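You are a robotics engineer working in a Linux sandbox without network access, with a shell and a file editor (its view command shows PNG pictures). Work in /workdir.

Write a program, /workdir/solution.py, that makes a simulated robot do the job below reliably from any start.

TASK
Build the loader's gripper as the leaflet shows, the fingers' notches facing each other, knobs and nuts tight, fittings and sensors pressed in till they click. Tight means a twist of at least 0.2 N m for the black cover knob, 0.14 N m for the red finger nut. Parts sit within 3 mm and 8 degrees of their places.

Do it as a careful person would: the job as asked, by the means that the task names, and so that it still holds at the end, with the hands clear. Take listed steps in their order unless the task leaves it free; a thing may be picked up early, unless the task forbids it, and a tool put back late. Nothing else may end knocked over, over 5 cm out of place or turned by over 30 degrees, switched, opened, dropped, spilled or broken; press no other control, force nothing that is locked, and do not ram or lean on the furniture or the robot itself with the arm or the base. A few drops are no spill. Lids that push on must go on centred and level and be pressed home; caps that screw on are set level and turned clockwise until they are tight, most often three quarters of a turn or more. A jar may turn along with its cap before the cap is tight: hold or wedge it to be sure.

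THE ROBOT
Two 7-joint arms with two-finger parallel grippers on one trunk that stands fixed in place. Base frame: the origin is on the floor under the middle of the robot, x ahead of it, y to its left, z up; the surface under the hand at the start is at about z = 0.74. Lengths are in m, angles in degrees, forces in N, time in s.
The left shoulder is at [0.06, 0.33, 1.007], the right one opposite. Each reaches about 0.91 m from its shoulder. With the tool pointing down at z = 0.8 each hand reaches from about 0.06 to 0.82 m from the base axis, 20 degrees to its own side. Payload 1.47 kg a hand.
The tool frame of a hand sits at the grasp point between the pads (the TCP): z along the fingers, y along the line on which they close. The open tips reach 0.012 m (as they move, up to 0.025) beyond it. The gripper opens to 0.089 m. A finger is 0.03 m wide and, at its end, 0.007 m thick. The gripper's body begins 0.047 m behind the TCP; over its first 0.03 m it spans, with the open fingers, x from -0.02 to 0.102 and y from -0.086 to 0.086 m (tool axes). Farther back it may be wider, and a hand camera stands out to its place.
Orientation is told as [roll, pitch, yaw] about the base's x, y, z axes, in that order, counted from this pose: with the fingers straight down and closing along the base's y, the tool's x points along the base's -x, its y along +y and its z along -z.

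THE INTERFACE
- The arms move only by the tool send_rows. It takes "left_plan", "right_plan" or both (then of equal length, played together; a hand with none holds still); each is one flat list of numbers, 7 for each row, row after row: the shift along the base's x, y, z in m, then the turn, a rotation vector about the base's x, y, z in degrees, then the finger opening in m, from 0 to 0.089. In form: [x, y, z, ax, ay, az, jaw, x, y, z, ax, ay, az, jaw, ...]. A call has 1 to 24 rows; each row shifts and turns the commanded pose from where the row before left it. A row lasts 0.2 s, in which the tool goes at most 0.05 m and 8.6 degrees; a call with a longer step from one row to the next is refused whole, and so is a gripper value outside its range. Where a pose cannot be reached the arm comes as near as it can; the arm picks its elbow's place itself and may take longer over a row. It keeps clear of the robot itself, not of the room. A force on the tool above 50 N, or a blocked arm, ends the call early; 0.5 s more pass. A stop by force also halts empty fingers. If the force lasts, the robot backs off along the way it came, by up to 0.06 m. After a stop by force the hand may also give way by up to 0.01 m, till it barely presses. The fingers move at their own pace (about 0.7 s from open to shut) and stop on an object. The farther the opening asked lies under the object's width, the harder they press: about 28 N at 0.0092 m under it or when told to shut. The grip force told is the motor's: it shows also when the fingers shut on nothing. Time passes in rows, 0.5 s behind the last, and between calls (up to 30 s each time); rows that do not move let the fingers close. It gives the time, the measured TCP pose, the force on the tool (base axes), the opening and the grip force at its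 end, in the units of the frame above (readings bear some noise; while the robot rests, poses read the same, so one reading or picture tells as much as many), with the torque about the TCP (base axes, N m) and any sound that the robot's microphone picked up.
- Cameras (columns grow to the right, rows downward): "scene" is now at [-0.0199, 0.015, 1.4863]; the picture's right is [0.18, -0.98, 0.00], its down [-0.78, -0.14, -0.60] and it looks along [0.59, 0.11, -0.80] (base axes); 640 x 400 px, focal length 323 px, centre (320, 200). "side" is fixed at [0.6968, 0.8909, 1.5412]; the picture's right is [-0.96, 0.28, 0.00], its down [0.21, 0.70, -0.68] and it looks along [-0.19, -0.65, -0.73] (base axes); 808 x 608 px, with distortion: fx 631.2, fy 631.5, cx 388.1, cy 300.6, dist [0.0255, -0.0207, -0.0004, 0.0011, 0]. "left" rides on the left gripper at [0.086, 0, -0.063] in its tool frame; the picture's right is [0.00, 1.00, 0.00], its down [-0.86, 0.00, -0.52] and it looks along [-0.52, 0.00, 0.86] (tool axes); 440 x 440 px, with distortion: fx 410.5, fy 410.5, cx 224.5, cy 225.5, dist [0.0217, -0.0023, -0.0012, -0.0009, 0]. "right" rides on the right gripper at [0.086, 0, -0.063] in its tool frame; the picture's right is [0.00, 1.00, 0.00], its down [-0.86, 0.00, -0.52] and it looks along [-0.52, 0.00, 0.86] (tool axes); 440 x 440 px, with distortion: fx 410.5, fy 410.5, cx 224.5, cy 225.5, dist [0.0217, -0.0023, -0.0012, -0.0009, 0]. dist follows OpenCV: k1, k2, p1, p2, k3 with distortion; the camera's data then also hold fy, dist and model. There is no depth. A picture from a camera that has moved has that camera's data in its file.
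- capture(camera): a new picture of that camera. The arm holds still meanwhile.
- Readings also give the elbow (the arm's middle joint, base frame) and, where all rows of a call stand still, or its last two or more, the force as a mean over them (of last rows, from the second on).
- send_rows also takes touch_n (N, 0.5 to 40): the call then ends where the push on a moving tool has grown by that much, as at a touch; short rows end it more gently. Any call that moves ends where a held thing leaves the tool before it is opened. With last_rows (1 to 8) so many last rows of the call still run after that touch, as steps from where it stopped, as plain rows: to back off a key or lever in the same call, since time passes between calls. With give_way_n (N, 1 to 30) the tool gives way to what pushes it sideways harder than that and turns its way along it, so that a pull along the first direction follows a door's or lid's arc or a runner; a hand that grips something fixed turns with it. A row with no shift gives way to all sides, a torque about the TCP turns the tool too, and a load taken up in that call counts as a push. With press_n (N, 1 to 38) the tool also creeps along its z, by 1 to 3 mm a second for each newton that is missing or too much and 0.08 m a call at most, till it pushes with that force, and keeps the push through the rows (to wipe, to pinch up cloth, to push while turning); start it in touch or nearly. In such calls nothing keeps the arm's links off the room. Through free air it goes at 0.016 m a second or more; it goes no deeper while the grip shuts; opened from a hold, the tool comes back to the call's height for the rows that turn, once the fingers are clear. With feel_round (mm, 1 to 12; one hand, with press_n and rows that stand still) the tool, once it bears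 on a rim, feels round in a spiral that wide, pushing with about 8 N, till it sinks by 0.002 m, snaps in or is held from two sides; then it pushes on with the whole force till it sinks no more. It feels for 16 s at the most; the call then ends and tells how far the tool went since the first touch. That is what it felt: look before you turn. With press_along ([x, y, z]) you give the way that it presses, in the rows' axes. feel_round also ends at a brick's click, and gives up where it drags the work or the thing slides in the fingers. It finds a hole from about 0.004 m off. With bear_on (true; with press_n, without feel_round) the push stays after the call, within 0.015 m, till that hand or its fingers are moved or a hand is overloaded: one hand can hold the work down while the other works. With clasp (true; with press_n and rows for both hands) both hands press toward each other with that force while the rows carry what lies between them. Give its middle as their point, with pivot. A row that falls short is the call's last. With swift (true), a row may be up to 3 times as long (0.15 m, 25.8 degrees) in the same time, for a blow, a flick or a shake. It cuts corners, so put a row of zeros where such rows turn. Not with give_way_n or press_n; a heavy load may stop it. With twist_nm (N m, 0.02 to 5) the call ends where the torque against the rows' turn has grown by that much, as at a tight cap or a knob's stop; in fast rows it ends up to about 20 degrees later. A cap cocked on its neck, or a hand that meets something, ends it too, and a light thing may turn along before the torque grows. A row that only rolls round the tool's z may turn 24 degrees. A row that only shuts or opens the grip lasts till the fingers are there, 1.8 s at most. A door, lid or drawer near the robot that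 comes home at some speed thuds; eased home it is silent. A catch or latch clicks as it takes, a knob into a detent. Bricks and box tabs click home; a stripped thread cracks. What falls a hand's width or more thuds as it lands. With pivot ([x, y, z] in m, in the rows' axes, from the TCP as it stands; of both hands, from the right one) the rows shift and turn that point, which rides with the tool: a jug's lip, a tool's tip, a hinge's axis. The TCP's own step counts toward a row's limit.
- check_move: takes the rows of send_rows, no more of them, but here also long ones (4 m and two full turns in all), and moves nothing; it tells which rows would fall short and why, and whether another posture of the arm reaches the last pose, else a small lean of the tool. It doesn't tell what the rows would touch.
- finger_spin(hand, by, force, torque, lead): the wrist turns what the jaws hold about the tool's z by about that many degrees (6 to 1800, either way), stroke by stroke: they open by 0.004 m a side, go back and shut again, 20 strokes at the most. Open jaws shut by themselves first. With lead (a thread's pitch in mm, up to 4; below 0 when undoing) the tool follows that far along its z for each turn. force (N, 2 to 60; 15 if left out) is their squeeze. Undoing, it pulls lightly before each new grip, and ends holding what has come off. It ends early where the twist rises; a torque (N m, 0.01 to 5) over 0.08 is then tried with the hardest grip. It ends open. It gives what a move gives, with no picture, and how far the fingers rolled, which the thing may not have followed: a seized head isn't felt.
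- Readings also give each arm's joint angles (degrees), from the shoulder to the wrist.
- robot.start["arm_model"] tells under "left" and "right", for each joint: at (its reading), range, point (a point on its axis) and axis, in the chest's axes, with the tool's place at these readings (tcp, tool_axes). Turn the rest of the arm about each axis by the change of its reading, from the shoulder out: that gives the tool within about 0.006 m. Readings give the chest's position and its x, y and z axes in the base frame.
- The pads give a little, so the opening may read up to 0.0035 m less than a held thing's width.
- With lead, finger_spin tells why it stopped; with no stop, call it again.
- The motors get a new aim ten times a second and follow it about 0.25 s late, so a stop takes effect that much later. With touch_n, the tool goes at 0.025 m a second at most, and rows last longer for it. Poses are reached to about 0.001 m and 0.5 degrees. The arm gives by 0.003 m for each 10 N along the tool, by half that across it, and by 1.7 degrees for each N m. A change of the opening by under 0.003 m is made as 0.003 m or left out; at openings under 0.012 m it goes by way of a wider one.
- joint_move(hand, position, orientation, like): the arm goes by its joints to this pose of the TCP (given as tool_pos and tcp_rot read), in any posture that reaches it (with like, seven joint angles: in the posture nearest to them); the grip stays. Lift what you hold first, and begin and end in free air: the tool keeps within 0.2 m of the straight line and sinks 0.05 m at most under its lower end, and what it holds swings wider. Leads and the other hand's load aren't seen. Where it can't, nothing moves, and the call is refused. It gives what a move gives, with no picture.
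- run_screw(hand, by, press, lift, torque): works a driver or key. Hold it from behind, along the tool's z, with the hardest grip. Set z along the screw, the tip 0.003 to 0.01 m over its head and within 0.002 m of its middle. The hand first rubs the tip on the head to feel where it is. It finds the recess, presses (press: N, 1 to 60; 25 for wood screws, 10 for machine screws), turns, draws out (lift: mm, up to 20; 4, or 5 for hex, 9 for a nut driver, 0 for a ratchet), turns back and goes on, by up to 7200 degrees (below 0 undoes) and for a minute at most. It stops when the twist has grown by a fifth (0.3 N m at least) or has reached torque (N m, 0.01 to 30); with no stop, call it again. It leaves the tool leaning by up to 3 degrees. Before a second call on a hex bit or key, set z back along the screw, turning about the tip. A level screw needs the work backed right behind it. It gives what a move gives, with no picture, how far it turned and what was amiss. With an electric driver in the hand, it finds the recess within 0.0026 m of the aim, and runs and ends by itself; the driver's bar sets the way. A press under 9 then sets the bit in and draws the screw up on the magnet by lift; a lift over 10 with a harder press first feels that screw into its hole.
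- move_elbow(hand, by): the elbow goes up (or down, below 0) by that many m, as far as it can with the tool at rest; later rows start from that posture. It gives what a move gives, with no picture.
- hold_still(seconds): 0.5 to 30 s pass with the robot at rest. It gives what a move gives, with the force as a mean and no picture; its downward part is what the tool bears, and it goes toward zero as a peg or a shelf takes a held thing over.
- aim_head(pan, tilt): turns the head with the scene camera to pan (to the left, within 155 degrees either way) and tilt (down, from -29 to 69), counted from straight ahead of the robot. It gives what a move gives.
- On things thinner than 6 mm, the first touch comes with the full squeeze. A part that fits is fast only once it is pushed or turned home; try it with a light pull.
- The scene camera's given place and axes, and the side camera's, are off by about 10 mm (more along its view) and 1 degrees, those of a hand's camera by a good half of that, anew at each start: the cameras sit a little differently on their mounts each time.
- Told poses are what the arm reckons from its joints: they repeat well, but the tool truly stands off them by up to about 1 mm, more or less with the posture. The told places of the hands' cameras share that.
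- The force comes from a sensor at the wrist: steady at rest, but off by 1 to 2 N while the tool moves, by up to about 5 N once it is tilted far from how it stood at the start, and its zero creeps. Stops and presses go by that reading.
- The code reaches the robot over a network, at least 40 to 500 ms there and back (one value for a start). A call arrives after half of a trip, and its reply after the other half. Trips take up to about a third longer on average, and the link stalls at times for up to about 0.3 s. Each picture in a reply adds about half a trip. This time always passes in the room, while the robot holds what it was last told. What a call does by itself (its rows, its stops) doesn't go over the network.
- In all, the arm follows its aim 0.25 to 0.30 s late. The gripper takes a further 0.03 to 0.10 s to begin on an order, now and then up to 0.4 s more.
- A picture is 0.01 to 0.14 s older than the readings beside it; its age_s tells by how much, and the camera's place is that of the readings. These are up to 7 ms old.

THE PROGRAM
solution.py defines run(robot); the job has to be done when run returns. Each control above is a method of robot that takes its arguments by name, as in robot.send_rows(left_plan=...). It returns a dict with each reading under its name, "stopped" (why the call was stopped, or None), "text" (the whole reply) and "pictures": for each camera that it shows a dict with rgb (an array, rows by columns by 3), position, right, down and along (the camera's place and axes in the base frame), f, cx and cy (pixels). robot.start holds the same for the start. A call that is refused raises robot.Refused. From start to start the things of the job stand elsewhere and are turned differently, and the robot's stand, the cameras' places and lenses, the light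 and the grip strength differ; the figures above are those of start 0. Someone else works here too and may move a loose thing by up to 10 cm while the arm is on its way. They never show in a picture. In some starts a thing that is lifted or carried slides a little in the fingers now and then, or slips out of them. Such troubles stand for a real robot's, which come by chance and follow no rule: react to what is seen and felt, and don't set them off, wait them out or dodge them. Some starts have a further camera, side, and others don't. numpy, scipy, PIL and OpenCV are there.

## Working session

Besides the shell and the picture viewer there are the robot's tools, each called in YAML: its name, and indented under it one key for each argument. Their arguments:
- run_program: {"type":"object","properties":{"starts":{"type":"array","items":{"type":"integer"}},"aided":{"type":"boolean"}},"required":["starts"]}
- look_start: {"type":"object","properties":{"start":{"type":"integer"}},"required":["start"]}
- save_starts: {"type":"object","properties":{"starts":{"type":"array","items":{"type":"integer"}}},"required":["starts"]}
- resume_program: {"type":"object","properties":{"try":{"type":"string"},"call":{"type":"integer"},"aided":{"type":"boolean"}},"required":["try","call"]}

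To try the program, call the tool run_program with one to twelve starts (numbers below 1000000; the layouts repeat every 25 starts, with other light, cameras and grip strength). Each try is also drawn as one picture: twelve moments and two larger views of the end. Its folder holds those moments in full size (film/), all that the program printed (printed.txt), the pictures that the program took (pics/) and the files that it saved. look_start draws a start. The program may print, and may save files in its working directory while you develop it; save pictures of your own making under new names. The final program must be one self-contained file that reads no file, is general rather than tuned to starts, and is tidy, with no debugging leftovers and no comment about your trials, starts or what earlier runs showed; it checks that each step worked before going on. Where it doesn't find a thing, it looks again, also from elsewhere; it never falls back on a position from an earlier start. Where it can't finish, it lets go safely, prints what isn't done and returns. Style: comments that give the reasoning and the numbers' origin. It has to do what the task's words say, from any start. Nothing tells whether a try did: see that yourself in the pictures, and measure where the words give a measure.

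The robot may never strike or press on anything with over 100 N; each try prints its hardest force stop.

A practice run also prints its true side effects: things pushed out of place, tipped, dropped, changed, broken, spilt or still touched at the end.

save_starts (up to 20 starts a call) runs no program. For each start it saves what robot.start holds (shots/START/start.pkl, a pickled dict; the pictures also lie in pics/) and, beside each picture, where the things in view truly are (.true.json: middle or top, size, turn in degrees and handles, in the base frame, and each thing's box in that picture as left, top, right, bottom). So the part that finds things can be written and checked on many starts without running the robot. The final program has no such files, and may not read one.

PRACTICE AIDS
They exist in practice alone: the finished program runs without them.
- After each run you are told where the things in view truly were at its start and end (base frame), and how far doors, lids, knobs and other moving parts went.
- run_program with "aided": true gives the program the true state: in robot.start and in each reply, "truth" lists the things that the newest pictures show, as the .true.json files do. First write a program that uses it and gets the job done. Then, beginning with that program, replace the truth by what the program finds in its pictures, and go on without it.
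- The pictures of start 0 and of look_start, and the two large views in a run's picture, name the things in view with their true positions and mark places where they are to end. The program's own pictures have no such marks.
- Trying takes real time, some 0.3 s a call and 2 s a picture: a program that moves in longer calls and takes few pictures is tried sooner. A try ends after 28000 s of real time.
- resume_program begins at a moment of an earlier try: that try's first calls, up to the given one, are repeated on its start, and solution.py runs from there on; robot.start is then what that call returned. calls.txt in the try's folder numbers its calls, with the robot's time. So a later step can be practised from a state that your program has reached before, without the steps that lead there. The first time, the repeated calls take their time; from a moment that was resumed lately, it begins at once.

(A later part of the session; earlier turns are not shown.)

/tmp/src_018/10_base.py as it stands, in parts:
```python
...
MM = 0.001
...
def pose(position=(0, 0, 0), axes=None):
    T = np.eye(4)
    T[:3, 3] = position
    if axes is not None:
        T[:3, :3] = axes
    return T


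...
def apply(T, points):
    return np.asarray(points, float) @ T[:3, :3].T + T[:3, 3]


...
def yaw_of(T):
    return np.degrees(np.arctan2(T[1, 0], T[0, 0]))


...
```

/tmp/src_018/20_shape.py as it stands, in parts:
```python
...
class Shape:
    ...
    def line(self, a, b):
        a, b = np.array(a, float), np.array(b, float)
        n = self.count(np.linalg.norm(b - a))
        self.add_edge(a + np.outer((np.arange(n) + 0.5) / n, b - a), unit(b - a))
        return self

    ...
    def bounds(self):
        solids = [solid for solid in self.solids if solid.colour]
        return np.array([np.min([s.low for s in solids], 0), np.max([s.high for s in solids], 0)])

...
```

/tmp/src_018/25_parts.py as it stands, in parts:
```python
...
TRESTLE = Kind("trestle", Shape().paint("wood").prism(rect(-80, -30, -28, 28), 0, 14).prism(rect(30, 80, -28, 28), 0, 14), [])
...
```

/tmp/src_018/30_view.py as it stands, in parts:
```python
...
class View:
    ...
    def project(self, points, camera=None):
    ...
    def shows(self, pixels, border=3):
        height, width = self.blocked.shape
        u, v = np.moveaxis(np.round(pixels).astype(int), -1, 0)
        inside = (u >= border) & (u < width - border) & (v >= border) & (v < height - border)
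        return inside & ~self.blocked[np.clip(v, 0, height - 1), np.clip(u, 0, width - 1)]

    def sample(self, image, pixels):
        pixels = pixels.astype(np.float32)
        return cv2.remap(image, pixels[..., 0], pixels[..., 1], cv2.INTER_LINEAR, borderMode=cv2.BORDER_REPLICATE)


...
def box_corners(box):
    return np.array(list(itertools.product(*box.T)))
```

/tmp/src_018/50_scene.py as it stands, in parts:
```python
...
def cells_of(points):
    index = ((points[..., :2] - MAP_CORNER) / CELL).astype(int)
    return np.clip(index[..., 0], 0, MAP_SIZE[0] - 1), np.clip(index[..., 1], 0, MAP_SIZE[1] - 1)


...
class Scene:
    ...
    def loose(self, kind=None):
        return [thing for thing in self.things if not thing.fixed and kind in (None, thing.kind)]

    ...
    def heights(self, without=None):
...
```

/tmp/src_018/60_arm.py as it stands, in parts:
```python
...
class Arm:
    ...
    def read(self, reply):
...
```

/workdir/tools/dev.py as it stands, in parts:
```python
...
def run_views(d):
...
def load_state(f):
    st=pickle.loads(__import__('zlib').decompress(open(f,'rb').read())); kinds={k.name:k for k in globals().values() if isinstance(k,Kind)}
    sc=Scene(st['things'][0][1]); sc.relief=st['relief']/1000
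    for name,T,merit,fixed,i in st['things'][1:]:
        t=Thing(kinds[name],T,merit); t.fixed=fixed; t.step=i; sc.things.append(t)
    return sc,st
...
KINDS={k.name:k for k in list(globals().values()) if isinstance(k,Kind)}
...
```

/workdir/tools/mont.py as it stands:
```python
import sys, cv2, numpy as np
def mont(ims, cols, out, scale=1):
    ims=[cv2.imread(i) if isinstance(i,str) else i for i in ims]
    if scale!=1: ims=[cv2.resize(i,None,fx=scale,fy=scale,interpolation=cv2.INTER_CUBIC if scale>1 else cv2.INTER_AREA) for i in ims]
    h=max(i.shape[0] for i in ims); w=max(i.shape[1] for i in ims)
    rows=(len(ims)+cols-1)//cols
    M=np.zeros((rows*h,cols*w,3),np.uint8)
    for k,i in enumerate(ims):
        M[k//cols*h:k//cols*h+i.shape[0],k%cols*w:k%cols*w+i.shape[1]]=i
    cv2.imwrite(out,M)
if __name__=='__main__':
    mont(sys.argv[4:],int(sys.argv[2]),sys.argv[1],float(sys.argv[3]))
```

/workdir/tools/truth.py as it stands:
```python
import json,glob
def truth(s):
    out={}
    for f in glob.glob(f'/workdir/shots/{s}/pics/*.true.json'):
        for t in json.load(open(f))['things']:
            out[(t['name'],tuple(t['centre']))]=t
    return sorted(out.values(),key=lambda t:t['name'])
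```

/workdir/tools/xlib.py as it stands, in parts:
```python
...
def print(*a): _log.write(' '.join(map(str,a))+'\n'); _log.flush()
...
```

```bash
cd /workdir && awk '/^STEP 12 /{on=1} on' runs/018_start18/log.txt | grep -v '^      seen' | sed -E 's/ +/ /g' | cut -c1-210 | head -70; echo; grep -B8 -A6 "TROUBLE" runs/018_start14/log.txt | grep -v '^      seen' | sed -E 's/ +/ /g' | cut -c1-250
```

```text
STEP 12 left fitting at #483 call 482 real 1101
 #484 t=1017.7 r 8 [ 384.9 -295.2 861.2] [0.1, 31.1, -90.0] e [ 0.2 -0.1 -0.4] F [-0.7 1. -0.6] Mz -0.07 w 0.0887 [ -26 -13 14 151 41 56 -130]
 #485 pic right
 plan right True 8.8 60 [ 0.5697 -0.0231 0.758 ] 0.0308
 #486 t=1020.7 r 6 [ 394.7 -272.7 797.1] [0.4, 59.7, -58.9] e [-0.5 -0.6 -0.6] F [-1.1 1. -0.2] Mz -0.07 w 0.0304 [ -28 28 13 124 33 79 -156]
 #487 pic right
 pregrasp fitting 0.03364 [-1.2064 -0.5228 0. ] 1.878
TROUBLE the fitting is no longer where it was seen
 #488 t=1022.2 l joints [-29. -44. -6. 148. 16. 51. -42.] [ 379.6 499.7 1061.2] [-0.1, 31.0, -179.9] e [ 0.4 -0.1 -0.3] F [0.6 0.3 0.3] Mz -0.05 w 0.0887 [-29 -44 -6 148 16 51 -42]
 #489 t=1023.7 r 3 [ 394.8 -272.1 836.9] [0.3, 59.7, -59.0] e [-0.4 0. -0.7] F [-1.1 0.9 -0.2] Mz -0.07 w 0.0304 [ -29 22 14 124 33 84 -154]
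 #490 t=1024.7 r joints [ -29. 22. 14. 124. 33. 84. -154.] [ 395. -272.3 836.5] [0.3, 59.7, -59.0] e [ 0.2 -0.2 -0.4] F [-1.1 0.8 -0.4] Mz -0.1 w 0.0304 [ -29 22 14 124 33 84 -154]
 #491 t=1027.1 r 6 [ 384.1 -295.8 861.7] [0.0, 30.9, -90.3] e [-0.6 -0.3 0.2] F [-0.5 1.2 -0.7] Mz -0.06 w 0.0887 [ -25 -13 13 151 41 56 -130]
 #492 pic right
 plan right True 8.633 60 [ 0.5697 -0.0231 0.758 ] 0.0308
 #493 t=1030.2 r 6 [ 437.2 -206.6 797.8] [-0.1, 60.1, -59.0] e [0.6 0.1 0.1] F [-0.7 0.8 -0.5] Mz -0.03 w 0.0308 [ -22 33 17 117 37 77 -150]
 #494 pic right
 pregrasp fitting 0.7642 [ 0.12 -0.4195 0. ] -0.02912
 #495 t=1032.0 r 2 [ 436.8 -207. 779.2] [-0.2, 60.1, -59.2] e [ 0.2 -0.3 -0.5] F [-0.8 0.8 -0.2] Mz -0.05 w 0.0308 [ -22 35 17 117 37 75 -151]
 #496 t=1034.2 r 7 {'touch_n': 5} [ 436.4 -207.1 767.1] [-0.2, 60.1, -59.2] e [-0.2 -0.2 -0.6] F [-0.6 0.6 -0.1] Mz -0.04 w 0.0308 [ -22 37 17 116 37 74 -151]
 #497 t=1035.4 r 1 [ 436.4 -207.1 767.2] [-0.2, 60.1, -59.2] e [-0.2 -0.2 -0.5] F [-0.6 0.6 -0.1] Mz -0.03 w 0.0189 [ -22 37 17 116 37 74 -151]
 #498 pic right
 load fitting 0.7023 [ 0.0011 -0.2095 0.0041] [0.0014 0.0112 0.003 ]
 #499 t=1037.2 r 2 [ 436.1 -206.8 797. ] [-0.2, 60.1, -59.2] e [-0.4 0. -0.1] F [-0.9 1. -0.6] Mz -0.06 w 0.0189 [ -22 32 18 118 37 76 -150]
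 #500 t=1041.8 r 18 [550.3 -22.5 839.5] [0.0, -29.9, -0.5] e [-0.4 0.5 -0.8] F [-0.3 1.1 -0.6] Mz -0.09 w 0.0189 [ 22 20 12 120 -57 24 -97]
 #501 t=1043.1 r 2 [550.4 -23.4 819.6] [-0.1, -29.8, -0.5] e [-0.3 -0.4 -0. ] F [-0.5 1.2 -0.8] Mz -0.09 w 0.0189 [ 23 23 10 120 -61 22 -93]
 #502 pic right
 free fitting 0.7814 0.7818 [ 0.0805 -0.0427 0.0862] [-0.0157 -0.9681 0.0136] 
 load fitting 0.7814 [ 0.0138 -0.0348 0.025 ] [-0.0038 -0.0035 0.0037]
 error [ 0.0643 -0.3813 0.1498] [ 0.052 -0.0058 -0.0318] (np.float64(0.9043192838731541), 248)
 #503 t=1044.9 r 1 [550.5 -23.3 813.7] [0.0, -29.9, -0.6] e [-0.3 0.1 -0. ] F [-0.3 0.8 -0.8] Mz -0.07 w 0.0189 [ 24 24 10 120 -62 22 -92]
 #504 t=1046.0 r 1 [550.6 -23.3 809.3] [0.0, -29.9, -0.5] e [-0.2 0.1 0.1] F [-0.3 1. -0.6] Mz -0.07 w 0.0189 [ 24 24 9 120 -63 22 -91]
 #505 pic right
 free fitting 0.7966 0.8003 [ 0.0507 -0.0135 0.0916] [-0.0198 -0.9459 0.0142] 
 load fitting 0.7966 [-0.007 -0.0146 0.0159] [-0.0046 -0.0039 0.0041]
 #506 t=1050.9 r 22 {'touch_n': 4} [550.9 -23.3 798.1] [0.0, -29.8, -0.5] e [-0.3 -0.1 6.5] F [-0.8 1. -0.4] Mz -0.08 w 0.0189 [ 24 26 8 119 -65 21 -89] stopped in row 18 (right hand): the force on the tool cha
 left 4 [-2.2493 0.0959 -0. ] 4.356 [-0.8 1. -0.4]
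 #507 t=1052.1 r 1 [551. -23.3 798.1] [0.0, -29.8, -0.5] e [0.1 0. 0. ] F [-0.5 1.2 -0.7] Mz -0.09 w 0.0269 [ 24 26 8 119 -65 21 -89]
 #508 t=1053.8 r 4 [550.7 -23.7 842.5] [-0.1, -29.8, -0.5] e [-0.2 -0.4 -0.6] F [-0.7 1.5 -0.6] Mz -0.11 w 0.0269 [ 22 20 12 120 -56 24 -98]
 #509 pic right
 error [-0.0575 0.092 -0.1136] [ 0.046 -0.002 -0.0183] (np.float64(0.9245579058879909), 260)
 sits left fitting 0.8057 [ 0.4141 -0.3785 1.6389] [-0.0477 -0.8518 -0.3982]
 #510 t=1058.6 r 14 [569.7 -22.7 855.5] [0.0, -0.3, -105.1] e [0. 0.3 0. ] F [-0.7 0.6 -0.7] Mz 0 w 0 [ 21 31 12 94 -8 56 -39]
 #511 t=1059.8 r 2 [570. -23.3 827.4] [0.0, -0.3, -104.9] e [ 0.3 -0.3 0.2] F [-0.7 0.6 -0.1] Mz 0 w 0 [ 21 33 12 95 -8 53 -39]
 #512 t=1063.9 r 15 {'touch_n': 3} [570.4 -23.3 814.6] [0.0, -0.3, -105.0] e [ 1.1 -0.6 1.4] F [-0.4 0.6 0.1] Mz -0.01 w 0 [ 21 35 12 96 -9 51 -39] stopped in row 15 (right hand): the force on the tool changed 
 #513 t=1065.5 r 4 [570.5 -23. 814.5] [0.1, -0.2, -105.0] e [0.1 0.3 2.9] F [-0.8 -0.1 4.2] Mz -0.01 w 0 [ 21 34 12 96 -9 51 -39]
 #514 t=1067.2 r 4 [570.6 -22.8 814.4] [0.1, -0.3, -105.0] e [0.2 0.5 5.8] F [-3. -1.5 9. ] Mz -0.01 w 0 [ 22 35 12 96 -9 51 -38]
 #515 t=1068.8 r 4 [570.7 -22.8 814.4] [0.1, -0.3, -105.0] e [0.3 0.5 8.8] F [-5.3 -3.1 14. ] Mz -0.01 w 0 [ 22 35 12 95 -9 51 -38]
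 #516 t=1070.4 r 4 [571. -22.8 814.3] [0.2, -0.4, -105.0] e [ 0.6 0.5 11.7] F [-7.2 -4.4 18.5] Mz -0.01 w 0 [ 22 35 12 95 -9 51 -38]
 #517 t=1072.1 r 4 [571. -22.8 813.5] [0.2, -0.2, -104.8] e [ 0.6 0.5 13.9] F [-9. -4.6 21.5] Mz 0.04 w 0 [ 21 35 12 95 -9 51 -39] heard: snap
 pressed True 0.2698 [-9. -4.6 21.5]
 #518 t=1073.9 r 5 [569.3 -23. 842.9] [0.0, 0.3, -105.4] e [-0.4 0. -0.3] F [-0.9 0.6 -0.6] Mz -0.01 w 0 [ 21 32 12 95 -8 54 -39]
 #519 pic right
 error [0.3402 0.0741 0.7204] [0.0257 0.0366 0.1113] (np.float64(0.7279111694403635), 177)
 sits left fitting 0.8152 [-0.0544 0.0147 0.3606] [ 0.2365 -0.1967 -0.6832]
STEP 13 right fitting at #519 call 518 real 1171
 #520 t=1076.3 r 1 [569.4 -22.6 860.4] [-0.1, 0.2, -105.4] e [-0.3 0.4 -1.2] F [-0.7 0.1 -0.8] Mz -0.01 w 0 [ 21 30 12 94 -7 56 -39]
 #521 t=1079.7 r 9 [ 418.6 -312.1 861.3] [0.0, 31.1, -164.8] e [ 0.2 0.4 -0.2] F [-0.8 1. -0.7] Mz -0.1 w 0.0887 [ 7 -22 5 168 60 4 -62]
 #522 pic right
 plan right True 7.989 60 [ 0.5695 -0.0751 0.758 ] 0.0308
 #523 t=1085.5 r 9 [ 438.3 -307.9 797.4] [0.2, 60.1, -160.7] e [-0. 0.2 -0.3] F [-0.4 1.5 -0.3] Mz -0.19 w 0.0304 [ 108 -57 -132 172 -18 -66 -59]
 #524 pic right
 pregrasp fitting 0.7234 [-0.4471 -0.6111 0. ] -0.03039
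 #525 t=1087.2 r 2 [ 438.2 -308.2 778.6] [0.2, 60.1, -160.7] e [ 0.2 0.5 -1.1] F [-0.5 1.7 -0.4] Mz -0.24 w 0.0304 [ 110 -62 -136 169 -20 -67 -62]
 #526 t=1089.5 r 7 {'touch_n': 5} [ 438. -309.3 767.3] [0.3, 60.1, -160.7] e [ 0.4 -0.1 -0.4] F [-0.2 1.4 -0.5] Mz -0.18 w 0.0304 [ 110 -65 -138 168 -22 -68 -63]
 #527 t=1090.7 r 1 [ 437.9 -309.2 767.3] [0.2, 60.0, -160.7] e [ 0.3 -0. -0.4] F [-0.2 1.6 -0.3] Mz -0.19 w 0.0189 [ 110 -65 -138 168 -22 -68 -63]
 #528 pic right
 load fitting 0.7047 [-0.0335 0.5553 0.0327] [ 0.0439 0.0066 -0.1245]
 #529 t=1092.5 r 2 [ 437.9 -309.1 796.9] [0.2, 60.0, -160.7] e [ 0.4 0.1 -0.2] F [-0.3 1.6 -1. ] Mz -0.2 w 0.0189 [ 107 -58 -132 172 -18 -65 -59]
 #530 t=1097.2 r 23 [ 583.7 -118.1 879.9] [34.6, -31.9, -33.2] e [ 33.4 -43. 31. ] F [-0.1 1. -0.6] Mz -0.11 w 0.0189 [ 176 -18 -143 137 42 -25 -176] right hand out of reach, approached as far as the arm can: r
TROUBLE the right arm fell short

 #531 t=1204.2 l 15 {'touch_n': 10} [550.4 25.9 797. ] [0.0, -30.4, 0.2] e [-0.2 -0.1 4.2] F [-2.2 1.4 7.3] Mz -0.05 w 0.0187 [ 77 55 -61 93 -129 -34 3]
 left 10 [-1.0266 -0.3034 -0. ] 2.094 [-2.2 1.4 7.3]
 #532 t=1206.0 l 1 [550.9 26.3 797.2] [0.2, -30.3, 0.2] e [0.3 0.3 4.4] F [-0.3 1. 0.8] Mz -0.04 w 0.0265 [ 77 55 -61 93 -129 -34 3]
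 #533 t=1207.8 l 4 [550.5 26.2 838. ] [0.1, -30.3, 0.2] e [-0.1 0.2 0.2] F [ 0.4 0.6 -0.5] Mz -0.04 w 0.0265 [ 78 54 -65 91 -131 -39 4]
 #534 pic left
 error [-0.7031 0.4059 0.6438] [-0.0465 -0.0156 0.0415] (np.float64(0.9166672153034552), 247)
 sits left fitting 0.8229 [ 0.3918 -0.142 1.4809] [-0.0994 -0.9712 0.4464]
 #535 t=1213.1 l 19 [699. 21.1 876.7] [-41.9, -13.4, 85.3] e [129.1 -5.3 12.3] F [ 0.3 0.6 -0.8] Mz -0.04 w 0 [ 48 84 -102 27 -105 -63 104] left hand out of reach, approached as far as the arm can: row 13 (row 13: the arm is stretched; short by 0.01 
TROUBLE the left arm fell short
 #536 t=1215.2 l 3 [697.8 22.5 904.1] [-42.1, -13.1, 85.0] e [127.9 -3.9 -0.3] F [ 0.4 0.6 -0.3] Mz -0.04 w 0 [ 46 84 -113 26 -94 -68 102] left hand out of reach, approached as far as the arm can: row 3 (row 3: the arm is stretched; short by 0.014 m
 #537 t=1216.7 l joints [ 46. 84. -113. 26. -94. -68. 102.] [697.4 22.3 903.9] [-42.0, -13.0, 85.0] e [-0.4 -0.2 -0.2] F [ 0.5 0.3 -0.6] Mz 0 w 0 [ 47 84 -112 28 -94 -67 101]
 #538 t=1217.9 r joints [-30. -44. -6. 148. 17. 51. -43.] [ 379.6 -499.4 1061.5] [-0.3, 30.9, -179.8] e [ 0.1 0.1 -0.2] F [0.7 0.6 0.4] Mz -0.03 w 0.0889 [-30 -44 -6 148 17 51 -43]
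 #539 t=1225.3 l 24 [558.8 38.9 865.1] [-2.1, 7.4, 151.9] e [0.9 0.9 0.3] F [-0.2 0.6 -0.5] Mz 0.01 w 0.0889 [ 33 22 -2 108 -2 43 5]
 #540 t=1226.5 l 1 [570.6 26.9 864.6] [0.0, 4.9, 149.9] e [ 0.8 0.4 -0.2] F [-0.5 0.4 0.4] Mz 0 w 0.0889 [ 31 26 -1 101 0 48 0]
 #541 pic left
```

```bash
cd /workdir && cat > /tmp/a.py <<'E'
exec(open('tools/dev.py').read())
ims=[]
for s,name,st in ((15,'fitting',13),(20,'fitting',13),(11,'notched finger',8)):
    sc,S=load_state(f'runs/018_start{s}/state{st}.z')
    print(s,'body',sc.body.pose[:3,3],yaw_of(sc.body.pose))
    for t in sc.loose(KINDS[name]): print('  ',t.middle,yaw_of(t.pose),t.merit)
    t=sc.loose(KINDS[name])
    t=min(t,key=lambda t:np.linalg.norm(t.middle-sc.body.middle))
    vs=run_views(f'runs/018_start{s}')
    best=min([v for v in vs if (np.abs(v.project(t.middle)-220)<150).all()],key=lambda v:np.linalg.norm(v.eye-t.middle)+np.abs(v.project(t.middle)-220).max()/2000)
    px=best.project(t.middle); im=cv2.getRectSubPix(cv2.resize(best.rgb[:,:,::-1],None,fx=2,fy=2,interpolation=cv2.INTER_CUBIC),(400,400),(float(px[0]*2),float(px[1]*2)))
    h=sc.heights(without=t).tight; i,j=cells_of(t.middle); H=np.clip((h[i-66:i+67,j-66:j+67]-0.74)/0.06*255,0,255).astype(np.uint8)
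    H=cv2.applyColorMap(H,cv2.COLORMAP_JET); a,b=cells_of(apply(t.pose,t.kind.skin)); H[a-i+66,b-j+66]=255
    ims.append(np.vstack([im,cv2.resize(H[::-1,::-1],(400,400),interpolation=cv2.INTER_NEAREST)]))
cv2.imwrite('v/a.png',np.hstack(ims))
E
python3 /tmp/a.py
```

```text
15 body [0.62 0.05 0.74] 0.03172234696830532
   [ 0.696 -0.005  0.748] -108.31528718955323 0.6002814230607323
20 body [0.619 0.15  0.74 ] 0.19354054852201477
   [0.539 0.258 0.748] -89.01370346519995 0.41667280037281323
11 body [ 0.621 -0.05   0.74 ] -0.14355770889665342
   [0.678 0.31  0.747] -0.829716841509564 0.2228679592089182
```

View /workdir/v/a.png

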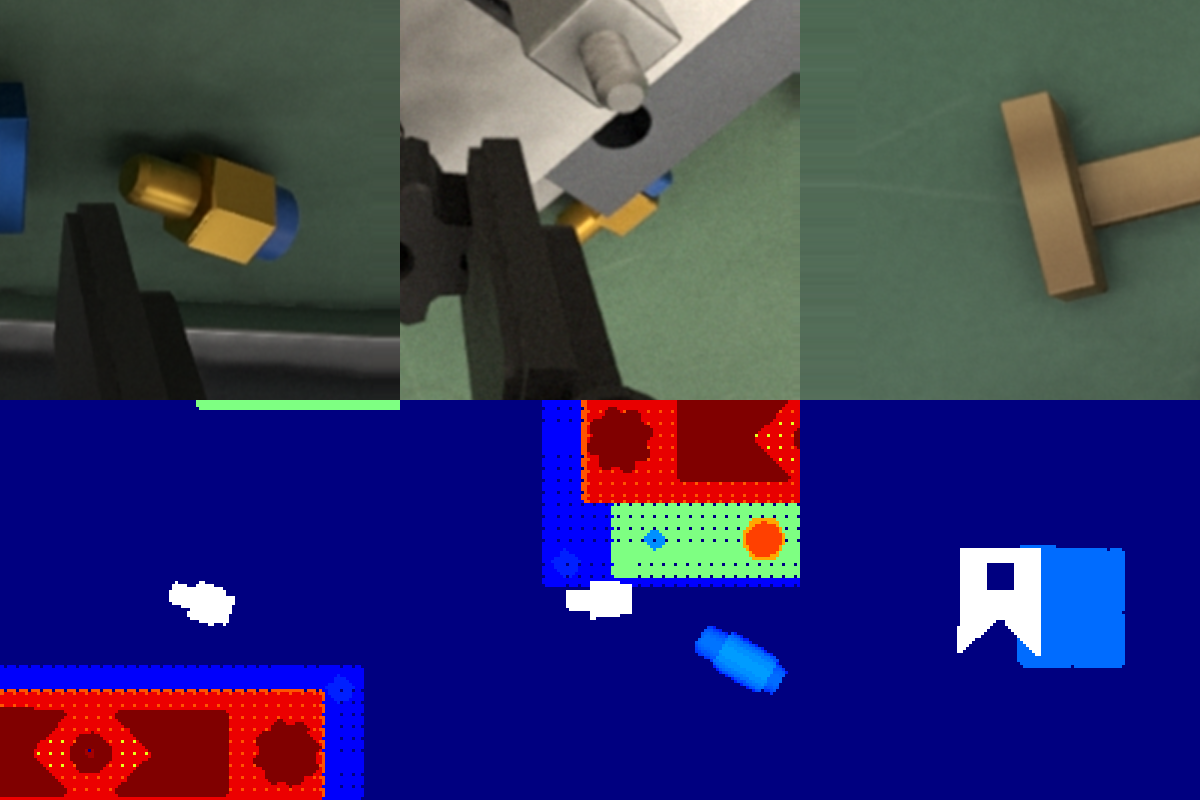

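```bash
cd /workdir && f(){ grep -v '^      seen' | sed -E 's/ +/ /g' | cut -c1-190; }; grep -B7 -A8 "no clear way" runs/018_start20/log.txt | f; echo; grep -B6 "SLID" runs/018_start20/log.txt runs/018_start15/log.txt -h | f; echo; grep -B3 -A12 "out of reach" runs/018_start16/log.txt | f; grep -h "rack slipped" -B2 runs/018_start23/log.txt | f; tail -3 runs/018_start11/log.txt | f
```

```text
 #344 t=655.7 r 1 [619.5 103.5 833.6] [-0.2, -3.1, -90.2] e [0.2 0.2 0.2] F [0.7 0.1 0.3] Mz 0 w 0.0477 [ 31 69 27 33 -27 83 -44]
 #345 t=659.0 r 4 [618.9 101.9 879. ] [0.2, -2.6, -90.4] e [-0.4 -1.4 0.6] F [0.6 0.4 0.5] Mz 0.01 w 0.0477 [ 45 72 -37 22 33 92 -57]
 #346 pic right
 error [ 0.4589 -0.3412 -0.1204] [ 0.0121 0.0232 -0.0839] (np.float64(0.792878411106486), 315)
 rack 0.77 [-0.0774 0.2 0. ] at [ 0.3139 0.725 -0. ]
 sits right notched finger 0.7971 [-0.4075 -0.2569 0.9552] [-0.094 -0.2688 -0.0417]
STEP 10 left nut at #346 call 345 real 741
TROUBLE there is no clear way
 #347 t=663.0 l joints [-24. -45. -11. 149. 12. 50. -39.] [ 379.9 499.8 1061.3] [-0.2, 31.2, 179.9] e [ 0.3 -0.1 0.1] F [-0.3 0.4 -0.4] Mz -0.05 w 0.0888 [-24 -45 -11 148 12 50 -39]
 #348 t=663.9 r 3 [619. 101.8 879. ] [0.2, -2.6, -90.5] e [ -0.3 -1.5 -39.4] F [0.6 0.4 0.4] Mz -0.01 w 0.0477 [ 45 72 -37 22 33 92 -57] right hand out of reach, approached as far as the arm
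 #349 t=665.0 r joints [ 45. 72. -37. 22. 33. 92. -57.] [619. 101.8 879. ] [0.2, -2.6, -90.5] e [0. 0. 0.] F [0.4 0.5 0.6] Mz 0.01 w 0.0477 [ 45 72 -37 22 33 92 -57]
 #350 t=672.1 r 21 [ 380. -499.9 1062.5] [0.2, 31.0, -179.8] e [0.6 0.1 0.8] F [0.4 0.9 0.2] Mz -0.05 w 0.0888 [ -5 -49 -25 148 -7 49 -24]
 #351 t=674.2 r joints [-28. -44. -7. 148. 15. 51. -42.] [ 379.8 -500.2 1062.3] [0.2, 31.0, -179.8] e [ 0.4 -0.2 0.6] F [0.2 1.1 0.5] Mz -0.06 w 0.0888 [-28 -44 -8 148 15 50 -41]
 #352 t=678.2 l 16 [736.7 67. 859.8] [-0.2, 31.1, 104.9] e [ 0.2 0.5 -0.3] F [ 0. 0.7 -0.5] Mz 0 w 0.0888 [ 13 47 3 72 33 49 -80]
 #353 pic left

 #115 t=214.6 l 1 [706.2 427.9 773.4] [-0.1, -0.1, -98.3] e [-0.2 0.3 0. ] F [-0.3 0.3 0.3] Mz 0 w 0.0579 [ -2 50 -10 77 9 55 68]
 #116 pic left
 load cover 0.9367 [0.1451 0.8061 0.0625] [ 0.0124 -0.1823 0.0219]
 #117 t=216.0 l 2 [706.8 427.9 801.6] [-0.2, -0.1, -98.3] e [0.3 0.3 0.3] F [-0.1 0. -2.1] Mz -0.01 w 0.0579 [ -2 47 -10 76 9 58 68]
 #118 t=220.9 l 21 [620.4 149.7 864.6] [-0.2, 0.1, 90.2] e [ 0.1 -0.2 0.2] F [-0.2 0.3 -2. ] Mz 0 w 0.0579 [ -3 31 25 96 -15 57 -62]
 #119 pic left
 free cover 0.1553 0.9363 [-0.0439 -0.0859 5.1742] [-0.0001 0.0092 0.2335] SLID
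--
 #334 t=637.3 r 1 [ 570.3 -185.9 766.5] [0.0, 0.3, 93.0] e [ 0.4 -0.1 -0.1] F [0.9 0.8 0.3] Mz 0.01 w 0.04 [ 15 28 0 114 -1 37 103]
 #335 pic right
 load notched finger 0.86 [-0.563 0.2888 -0.1069] [ 0.0312 -0.0659 -0.1927]
 #336 t=638.8 r 2 [ 569.8 -186.5 796. ] [0.0, 0.2, 93.0] e [-0.1 -0.6 -0.4] F [ 0.6 0.3 -0.2] Mz 0 w 0.04 [ 15 25 0 114 -1 41 103]
 #337 t=644.0 r 23 [618.4 100.7 878.9] [0.1, 0.3, -90.3] e [-0.2 -0.5 -0.7] F [ 0.8 0.6 -0.4] Mz 0.01 w 0.04 [ 27 61 29 42 -26 81 -44]
 #338 pic right
 free notched finger 0.4748 0.8597 [-0.6115 -0.1217 1.8403] [-0.0236 3.3867 0.0028] SLID
--
 #284 t=512.0 r 1 [ 532.7 -325.2 766.5] [0.2, 0.0, 138.1] e [ 0.5 -0.1 -0.5] F [-0.1 0.1 -0.1] Mz 0 w 0.0259 [-12 21 12 128 -8 32 49]
 #285 pic right
 load riser 0.7706 [-0.4966 0.6577 0.1473] [-0.005 0.0084 0.0229]
 #286 t=513.2 r 2 [ 532.3 -325.3 796.2] [0.2, 0.0, 138.1] e [ 0.1 -0.2 -0.4] F [-0.1 0.4 -0.2] Mz -0.02 w 0.0259 [-13 17 13 128 -7 37 47]
 #287 t=517.4 r 18 [619.9 -3.7 880. ] [0.1, -0.1, -90.2] e [ 0.5 -0.4 0.1] F [ 0.3 0.3 -0.4] Mz -0.02 w 0.0259 [ 6 46 37 74 -27 70 -45]
 #288 pic right
 free riser 0.2724 0.8606 [ 0.0597 -0.1501 -2.0883] [0.0078 0.2687 0.0086] SLID

 #607 pic right
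 error [-0.339 -0.2595 -0.316 ] [-0.0604 -0.0035 -0.0329] (np.float64(0.8521556824874151), 276)
 sits left sensor 0.7587 [-0.1767 0.1367 1.7545] [-0.1803 0.3608 -0.0018]
TROUBLE a pose is out of reach
 #608 t=1148.0 l joints [-28. -44. -7. 148. 15. 50. -42.] [ 379.5 499.9 1061.6] [0.0, 31.1, -180.0] e [-0.2 0.3 0.3] F [ 0. -0.8 1. ] Mz 0.06 w 0.0883 [-28 -44 -8 148 15 50 -42]
 #609 t=1149.3 r 3 [551.7 183.4 885.6] [0.4, -29.9, -9.8] e [ 0. 0.1 -0.2] F [ 0.3 -0.4 1.1] Mz 0.02 w 0.0237 [ 54 43 -2 75 -32 52 -99]
 #610 t=1150.2 r joints [ 54. 43. -2. 75. -32. 52. -99.] [551.8 183.3 885.4] [0.3, -29.9, -9.8] e [ 0.1 -0.1 -0.2] F [ 0.2 -0.5 1.3] Mz 0.03 w 0.0237 [ 54 43 -2 75 -32 52 -99]
 #611 t=1156.1 r 24 [ 378.6 -500.1 1061.3] [0.0, 31.0, 179.9] e [-0.9 -0.1 -0.4] F [ 0.6 -0.4 0.8] Mz 0.03 w 0.0883 [-12 -47 -20 149 0 49 -30]
 #612 t=1159.9 l 11 [570. 180.8 870.5] [-0.1, 5.1, 165.0] e [0.6 0.5 0. ] F [ 0.4 -0.5 0.7] Mz 0.01 w 0.0883 [ 0 15 17 117 -6 44 6]
 #613 pic left
 error [-0.296 0.6159 0.0078] [-0.0189 -0.0969 -0.0525] (np.float64(0.8002740623148494), 267)
 sits left sensor 0.7866 [-0.6248 0.3014 0.3538] [0.1357 0.693 0.004 ]
 #614 t=1163.0 l 1 [570.4 180.9 861.5] [0.0, -0.2, 165.0] e [0.4 0.2 0.5] F [ 0.4 -0.8 0.7] Mz 0 w 0 [ 1 19 16 111 -7 51 6]
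 #615 t=1164.0 l 2 [569.8 180. 838.7] [0.0, -0.3, 165.0] e [-0.2 -0.7 -0.1] F [ 0.2 -0.9 0.7] Mz 0 w 0 [ 2 22 16 112 -8 48 7]
 #616 t=1167.7 l 15 {'touch_n': 3} [570. 180.6 827. ] [0.0, -0.2, 165.0] e [-0.1 -0.8 2.2] F [ 0.6 -0.8 2.1] Mz 0 w 0 [ 2 23 16 112 -8 46 7] stopped in row 15 (left hand): the force on the t
 #617 t=1169.2 l 4 [570.2 180.3 826.9] [-0.1, -0.1, 165.0] e [ 0.2 -0.3 2.9] F [ 0. -0.4 6.3] Mz 0 w 0 [ 2 23 16 113 -8 46 7]
 load rack 0.7276 [-0.275 0.7524 -0.134 ] [-0.0047 0.0173 0.0733]
 #89 t=161.8 l 2 [492.8 429. 819.3] [0.0, 0.2, 178.8] e [ 0.7 -0.6 -0.3] F [-0.1 0.1 0. ] Mz 0.01 w 0.0023 [-10 9 -3 134 1 38 -15] stopped in row 2 (left hand): the held thing left the tool;
TROUBLE the rack slipped out of the fingers
 sits right sensor 0.7998 [ 0.0568 -0.0649 -0.9155] [-0.1286 -0.5029 -0.0009]
 #636 t=1214.1 r 1 [ 569.1 -130.8 858.1] [0.0, 0.2, -164.9] e [-0.7 -0.6 0. ] F [0.2 0. 0.4] Mz 0.01 w 0 [ 12 22 10 108 -5 51 10]
 #637 t=1217.5 r 13 [ 378.8 -500.9 1060.9] [0.4, 31.0, -179.7] e [-0.7 -0.9 -0.8] F [ 0.6 -0.7 0.5] Mz 0.06 w 0.0889 [-20 -46 -14 149 8 49 -36]
```

```bash
cd /workdir && head -20 runs/018_start11/calls.txt | cut -c1-200; cat exp/probe.py | head -40; cat tools/build.py; python3 - <<'E'
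import json
exec(open('tools/truth.py').read())
for t in truth(11):
    print(t)
E
```

```text
1 3.0 s joint_move
2 7.8 s joint_move
3 8.0 s capture
4 10.4 s send_rows
5 10.6 s capture
6 12.5 s send_rows
7 12.7 s capture
8 15.2 s send_rows
9 15.4 s capture
10 18.6 s send_rows
11 18.7 s capture
12 20.7 s send_rows
13 20.9 s capture
14 22.6 s send_rows
15 24.6 s joint_move
16 24.8 s capture
17 27.3 s send_rows
18 27.5 s capture
19 29.5 s send_rows
20 29.6 s capture

_lower = Job.lower_in
def probe_lower(self, arm, step, tool):
    arm.move(raised(tool, step.mouth + 3 * MM), 5 * MM)
    self.see_load(arm, arm.look())
    end = arm.corrected(tool)
    for dx, dy in [(0, 0), (-.7, 0), (.7, 0), (-1.4, 0), (1.4, 0), (-2.1, 0), (2.1, 0), (-2.8, 0), (2.8, 0), (-4, 0), (0, .7), (0, -.7), (0, 1.4), (0, -1.4), (0, 2.1), (0, -2.1), (0, 3)]:
        at = shifted(end, tool[:3, :3] @ (dx * MM, dy * MM, 0))
        arm.move(raised(at, step.mouth + 2 * MM), 2 * MM)
        v = arm.look(); t0 = arm.tool
        stop = arm.move(raised(at, step.mouth - 7 * MM), 0.5 * MM, touch_n=2)
        h = arm.tool[2, 3] - tool[2, 3]
        F = None
        if stop:
            arm.move(raised(arm.aim, -2 * MM), 1 * MM); F = arm.force @ tool[:3, :3]
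        log("PROBE", step.name, dx, dy, "real", ((t0 - tool)[:3, 3] @ tool[:3, :3] * 1000)[:2].round(2), stop, round(h * 1000, 2), F, arm.moment @ tool[:3, :3], round((arm.tool[2, 3] - tool[2, 3]) * 1000, 2))
        arm.move(raised(at, step.mouth + 2 * MM), 2 * MM)
    return _lower(self, arm, step, tool)
Job.lower_in = probe_lower
_mount = Job.mount
def orbit(self, arm, target):
    heights = self.scene.heights(); pts = np.concatenate(hand_points(WIDE_OPEN, WIDE_OPEN))[::2]
    for yaw in (90, 135, 180, 225, 270):
        for pitch in (-10, 25):
            T = eye_pose(target, 0.17, yaw, pitch)
            if np.isfinite(arm.kinematics.strain([T])[0]) and heights.gaps(heights.wide, [T], pts)[0] > 0.005:
                self.travel(arm, T, WIDE_OPEN); self.repose(arm); arm.look(); log("ORBIT", yaw, pitch)
def mount(self, step):
    if step.name == "left riser":
        self.make_way(self.arms[1]); orbit(self, self.arms[1], apply(step.place(self.scene), (0, 0, 0.02)))
    if step.name == "right riser": Job.lower_in = _lower
    if step.name == "left notched finger": Job.lower_in = probe_lower
    _mount(self, step)
    if step.name == "left riser":
        self.make_way(self.arms[1]); orbit(self, self.arms[1], apply(step.place(self.scene), (0, 0, 0.02)))
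Job.mount = mount
import glob,sys
# usage: build.py [--final] [--state file] [--stop n] [extra.py]
a=sys.argv[1:]; final='--final' in a
txt=''.join(open(f).read() for f in sorted(glob.glob('/workdir/src/*.py'))+[x for x in a if x.endswith('.py')])
if final: txt=''.join(l.replace('  #FINAL','') for l in txt.splitlines(True) if not l.rstrip().endswith('#DEV'))
else: txt=''.join(l for l in txt.splitlines(True) if not l.rstrip().endswith('#FINAL'))
if '--state' in a: txt+=f"DEV['state']={open(a[a.index('--state')+1],'rb').read()!r}\n"
if '--stop' in a: txt+=f"DEV['stop']={int(a[a.index('--stop')+1])}\n"
open('/workdir/solution.py','w').write(txt); compile(txt,'solution.py','exec'); print(len(txt.splitlines()),'lines')
{'name': 'black cover knob', 'centre': [0.685, -0.052, 0.748], 'size': [0.027, 0.027, 0.016], 'yaw': -72.0, 'tilt': 0, 'foot_top_z': [0.74, 0.756], 'box': [63, 310, 94, 324]}
{'name': 'black cover knob', 'centre': [0.607, 0.255, 0.748], 'size': [0.027, 0.027, 0.016], 'yaw': -88.0, 'tilt': 0, 'foot_top_z': [0.74, 0.756], 'box': [349, 240, 382, 270]}
{'name': 'blue riser block', 'centre': [0.75, -0.142, 0.746], 'size': [0.026, 0.026, 0.012], 'yaw': -32.0, 'tilt': 0, 'foot_top_z': [0.74, 0.752], 'box': [-2, 335, 30, 363]}
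{'name': 'blue riser block', 'centre': [0.512, -0.177, 0.746], 'size': [0.026, 0.026, 0.012], 'yaw': 23.0, 'tilt': 0, 'foot_top_z': [0.74, 0.752]}
{'name': 'brass air fitting', 'centre': [0.73, 0.027, 0.748], 'size': [0.019, 0.016, 0.031], 'yaw': 109.0, 'tilt': 90, 'foot_top_z': [0.74, 0.756], 'box': [144, 327, 164, 352]}
{'name': 'brass air fitting', 'centre': [0.45, -0.351, 0.748], 'size': [0.019, 0.016, 0.031], 'yaw': -136.0, 'tilt': 90, 'foot_top_z': [0.74, 0.756]}
{'name': 'brass pinion', 'centre': [0.752, -0.02, 0.754], 'size': [0.022, 0.022, 0.028], 'yaw': 68.0, 'tilt': 0, 'foot_top_z': [0.74, 0.768], 'box': [104, 340, 126, 370]}
{'name': 'notched finger', 'centre': [0.373, -0.217, 0.747], 'size': [0.052, 0.04, 0.014], 'yaw': -66.0, 'tilt': 0, 'foot_top_z': [0.74, 0.754]}
{'name': 'notched finger', 'centre': [0.504, 0.027, 0.747], 'size': [0.052, 0.04, 0.014], 'yaw': -88.0, 'tilt': 0, 'foot_top_z': [0.74, 0.754], 'box': [99, 132, 165, 181]}
{'name': 'orange jaw sensor', 'centre': [0.575, -0.296, 0.748], 'size': [0.017, 0.017, 0.043], 'yaw': -81.0, 'tilt': 90, 'foot_top_z': [0.74, 0.757]}
{'name': 'orange jaw sensor', 'centre': [0.639, -0.453, 0.748], 'size': [0.017, 0.017, 0.043], 'yaw': -83.0, 'tilt': 90, 'foot_top_z': [0.74, 0.757]}
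{'name': 'rack slide', 'centre': [0.432, -0.067, 0.767], 'size': [0.102, 0.046, 0.055], 'yaw': 40.0, 'tilt': 0, 'foot_top_z': [0.74, 0.795], 'box': [-3, 21, 76, 137]}
{'name': 'rack slide', 'centre': [0.41, 0.315, 0.767], 'size': [0.102, 0.046, 0.055], 'yaw': -141.0, 'tilt': 0, 'foot_top_z': [0.74, 0.795], 'box': [429, -2, 452, 54]}
{'name': 'red finger nut', 'centre': [0.642, -0.36, 0.748], 'size': [0.024, 0.024, 0.016], 'yaw': -126.0, 'tilt': 0, 'foot_top_z': [0.74, 0.756]}
{'name': 'red finger nut', 'centre': [0.451, -0.235, 0.748], 'size': [0.024, 0.024, 0.016], 'yaw': 156.0, 'tilt': 0, 'foot_top_z': [0.74, 0.756]}
{'name': 'slotted cover', 'centre': [0.674, 0.219, 0.757], 'size': [0.226, 0.058, 0.006], 'yaw': -91.0, 'tilt': 0, 'foot_top_z': [0.754, 0.76], 'box': [220, 284, 436, 332]}
```

```bash
cd /workdir && cat > /tmp/a.py <<'E'
exec(open('tools/dev.py').read())
import glob
out=[]
for s in (11,13,17,19,20,22):
    sc,S=load_state(f'runs/018_start{s}/state5.z')
    t=[t for t in sc.things if t.kind is TRESTLE][0]
    vs=[v for v in run_views(f'runs/018_start{s}') if v.number>S['call'] and v.shows(v.project(apply(t.pose,box_corners(TRESTLE.shape.bounds())))).mean()>0.7]
    print(s,len(vs),[v.number for v in vs])
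    for v in vs[:1]:
        g=np.stack(np.meshgrid(np.arange(-100,100,0.25),np.arange(-45,45,0.25)),-1)*MM
        P=apply(t.pose,np.concatenate([g,np.full(g.shape[:2]+(1,),0.014)],-1))
        im=v.sample(v.rgb[:,:,::-1].copy(),v.project(P))
        for x in range(0,800,40): cv2.line(im,(x,0),(x,8 if x%200 else 20),(0,255,255),1)
        for y in range(20,360,40): cv2.line(im,(0,y),(8 if y!=180 else 20,y),(0,255,255),1)
        out.append(im)
cv2.imwrite('v/a.png',np.vstack(out[:3]))
E
python3 /tmp/a.py
```

```text
11 1 [307]
13 1 [602]
17 0 []
19 0 []
20 8 [547, 549, 575, 577, 603, 605, 631, 633]
22 0 []
```

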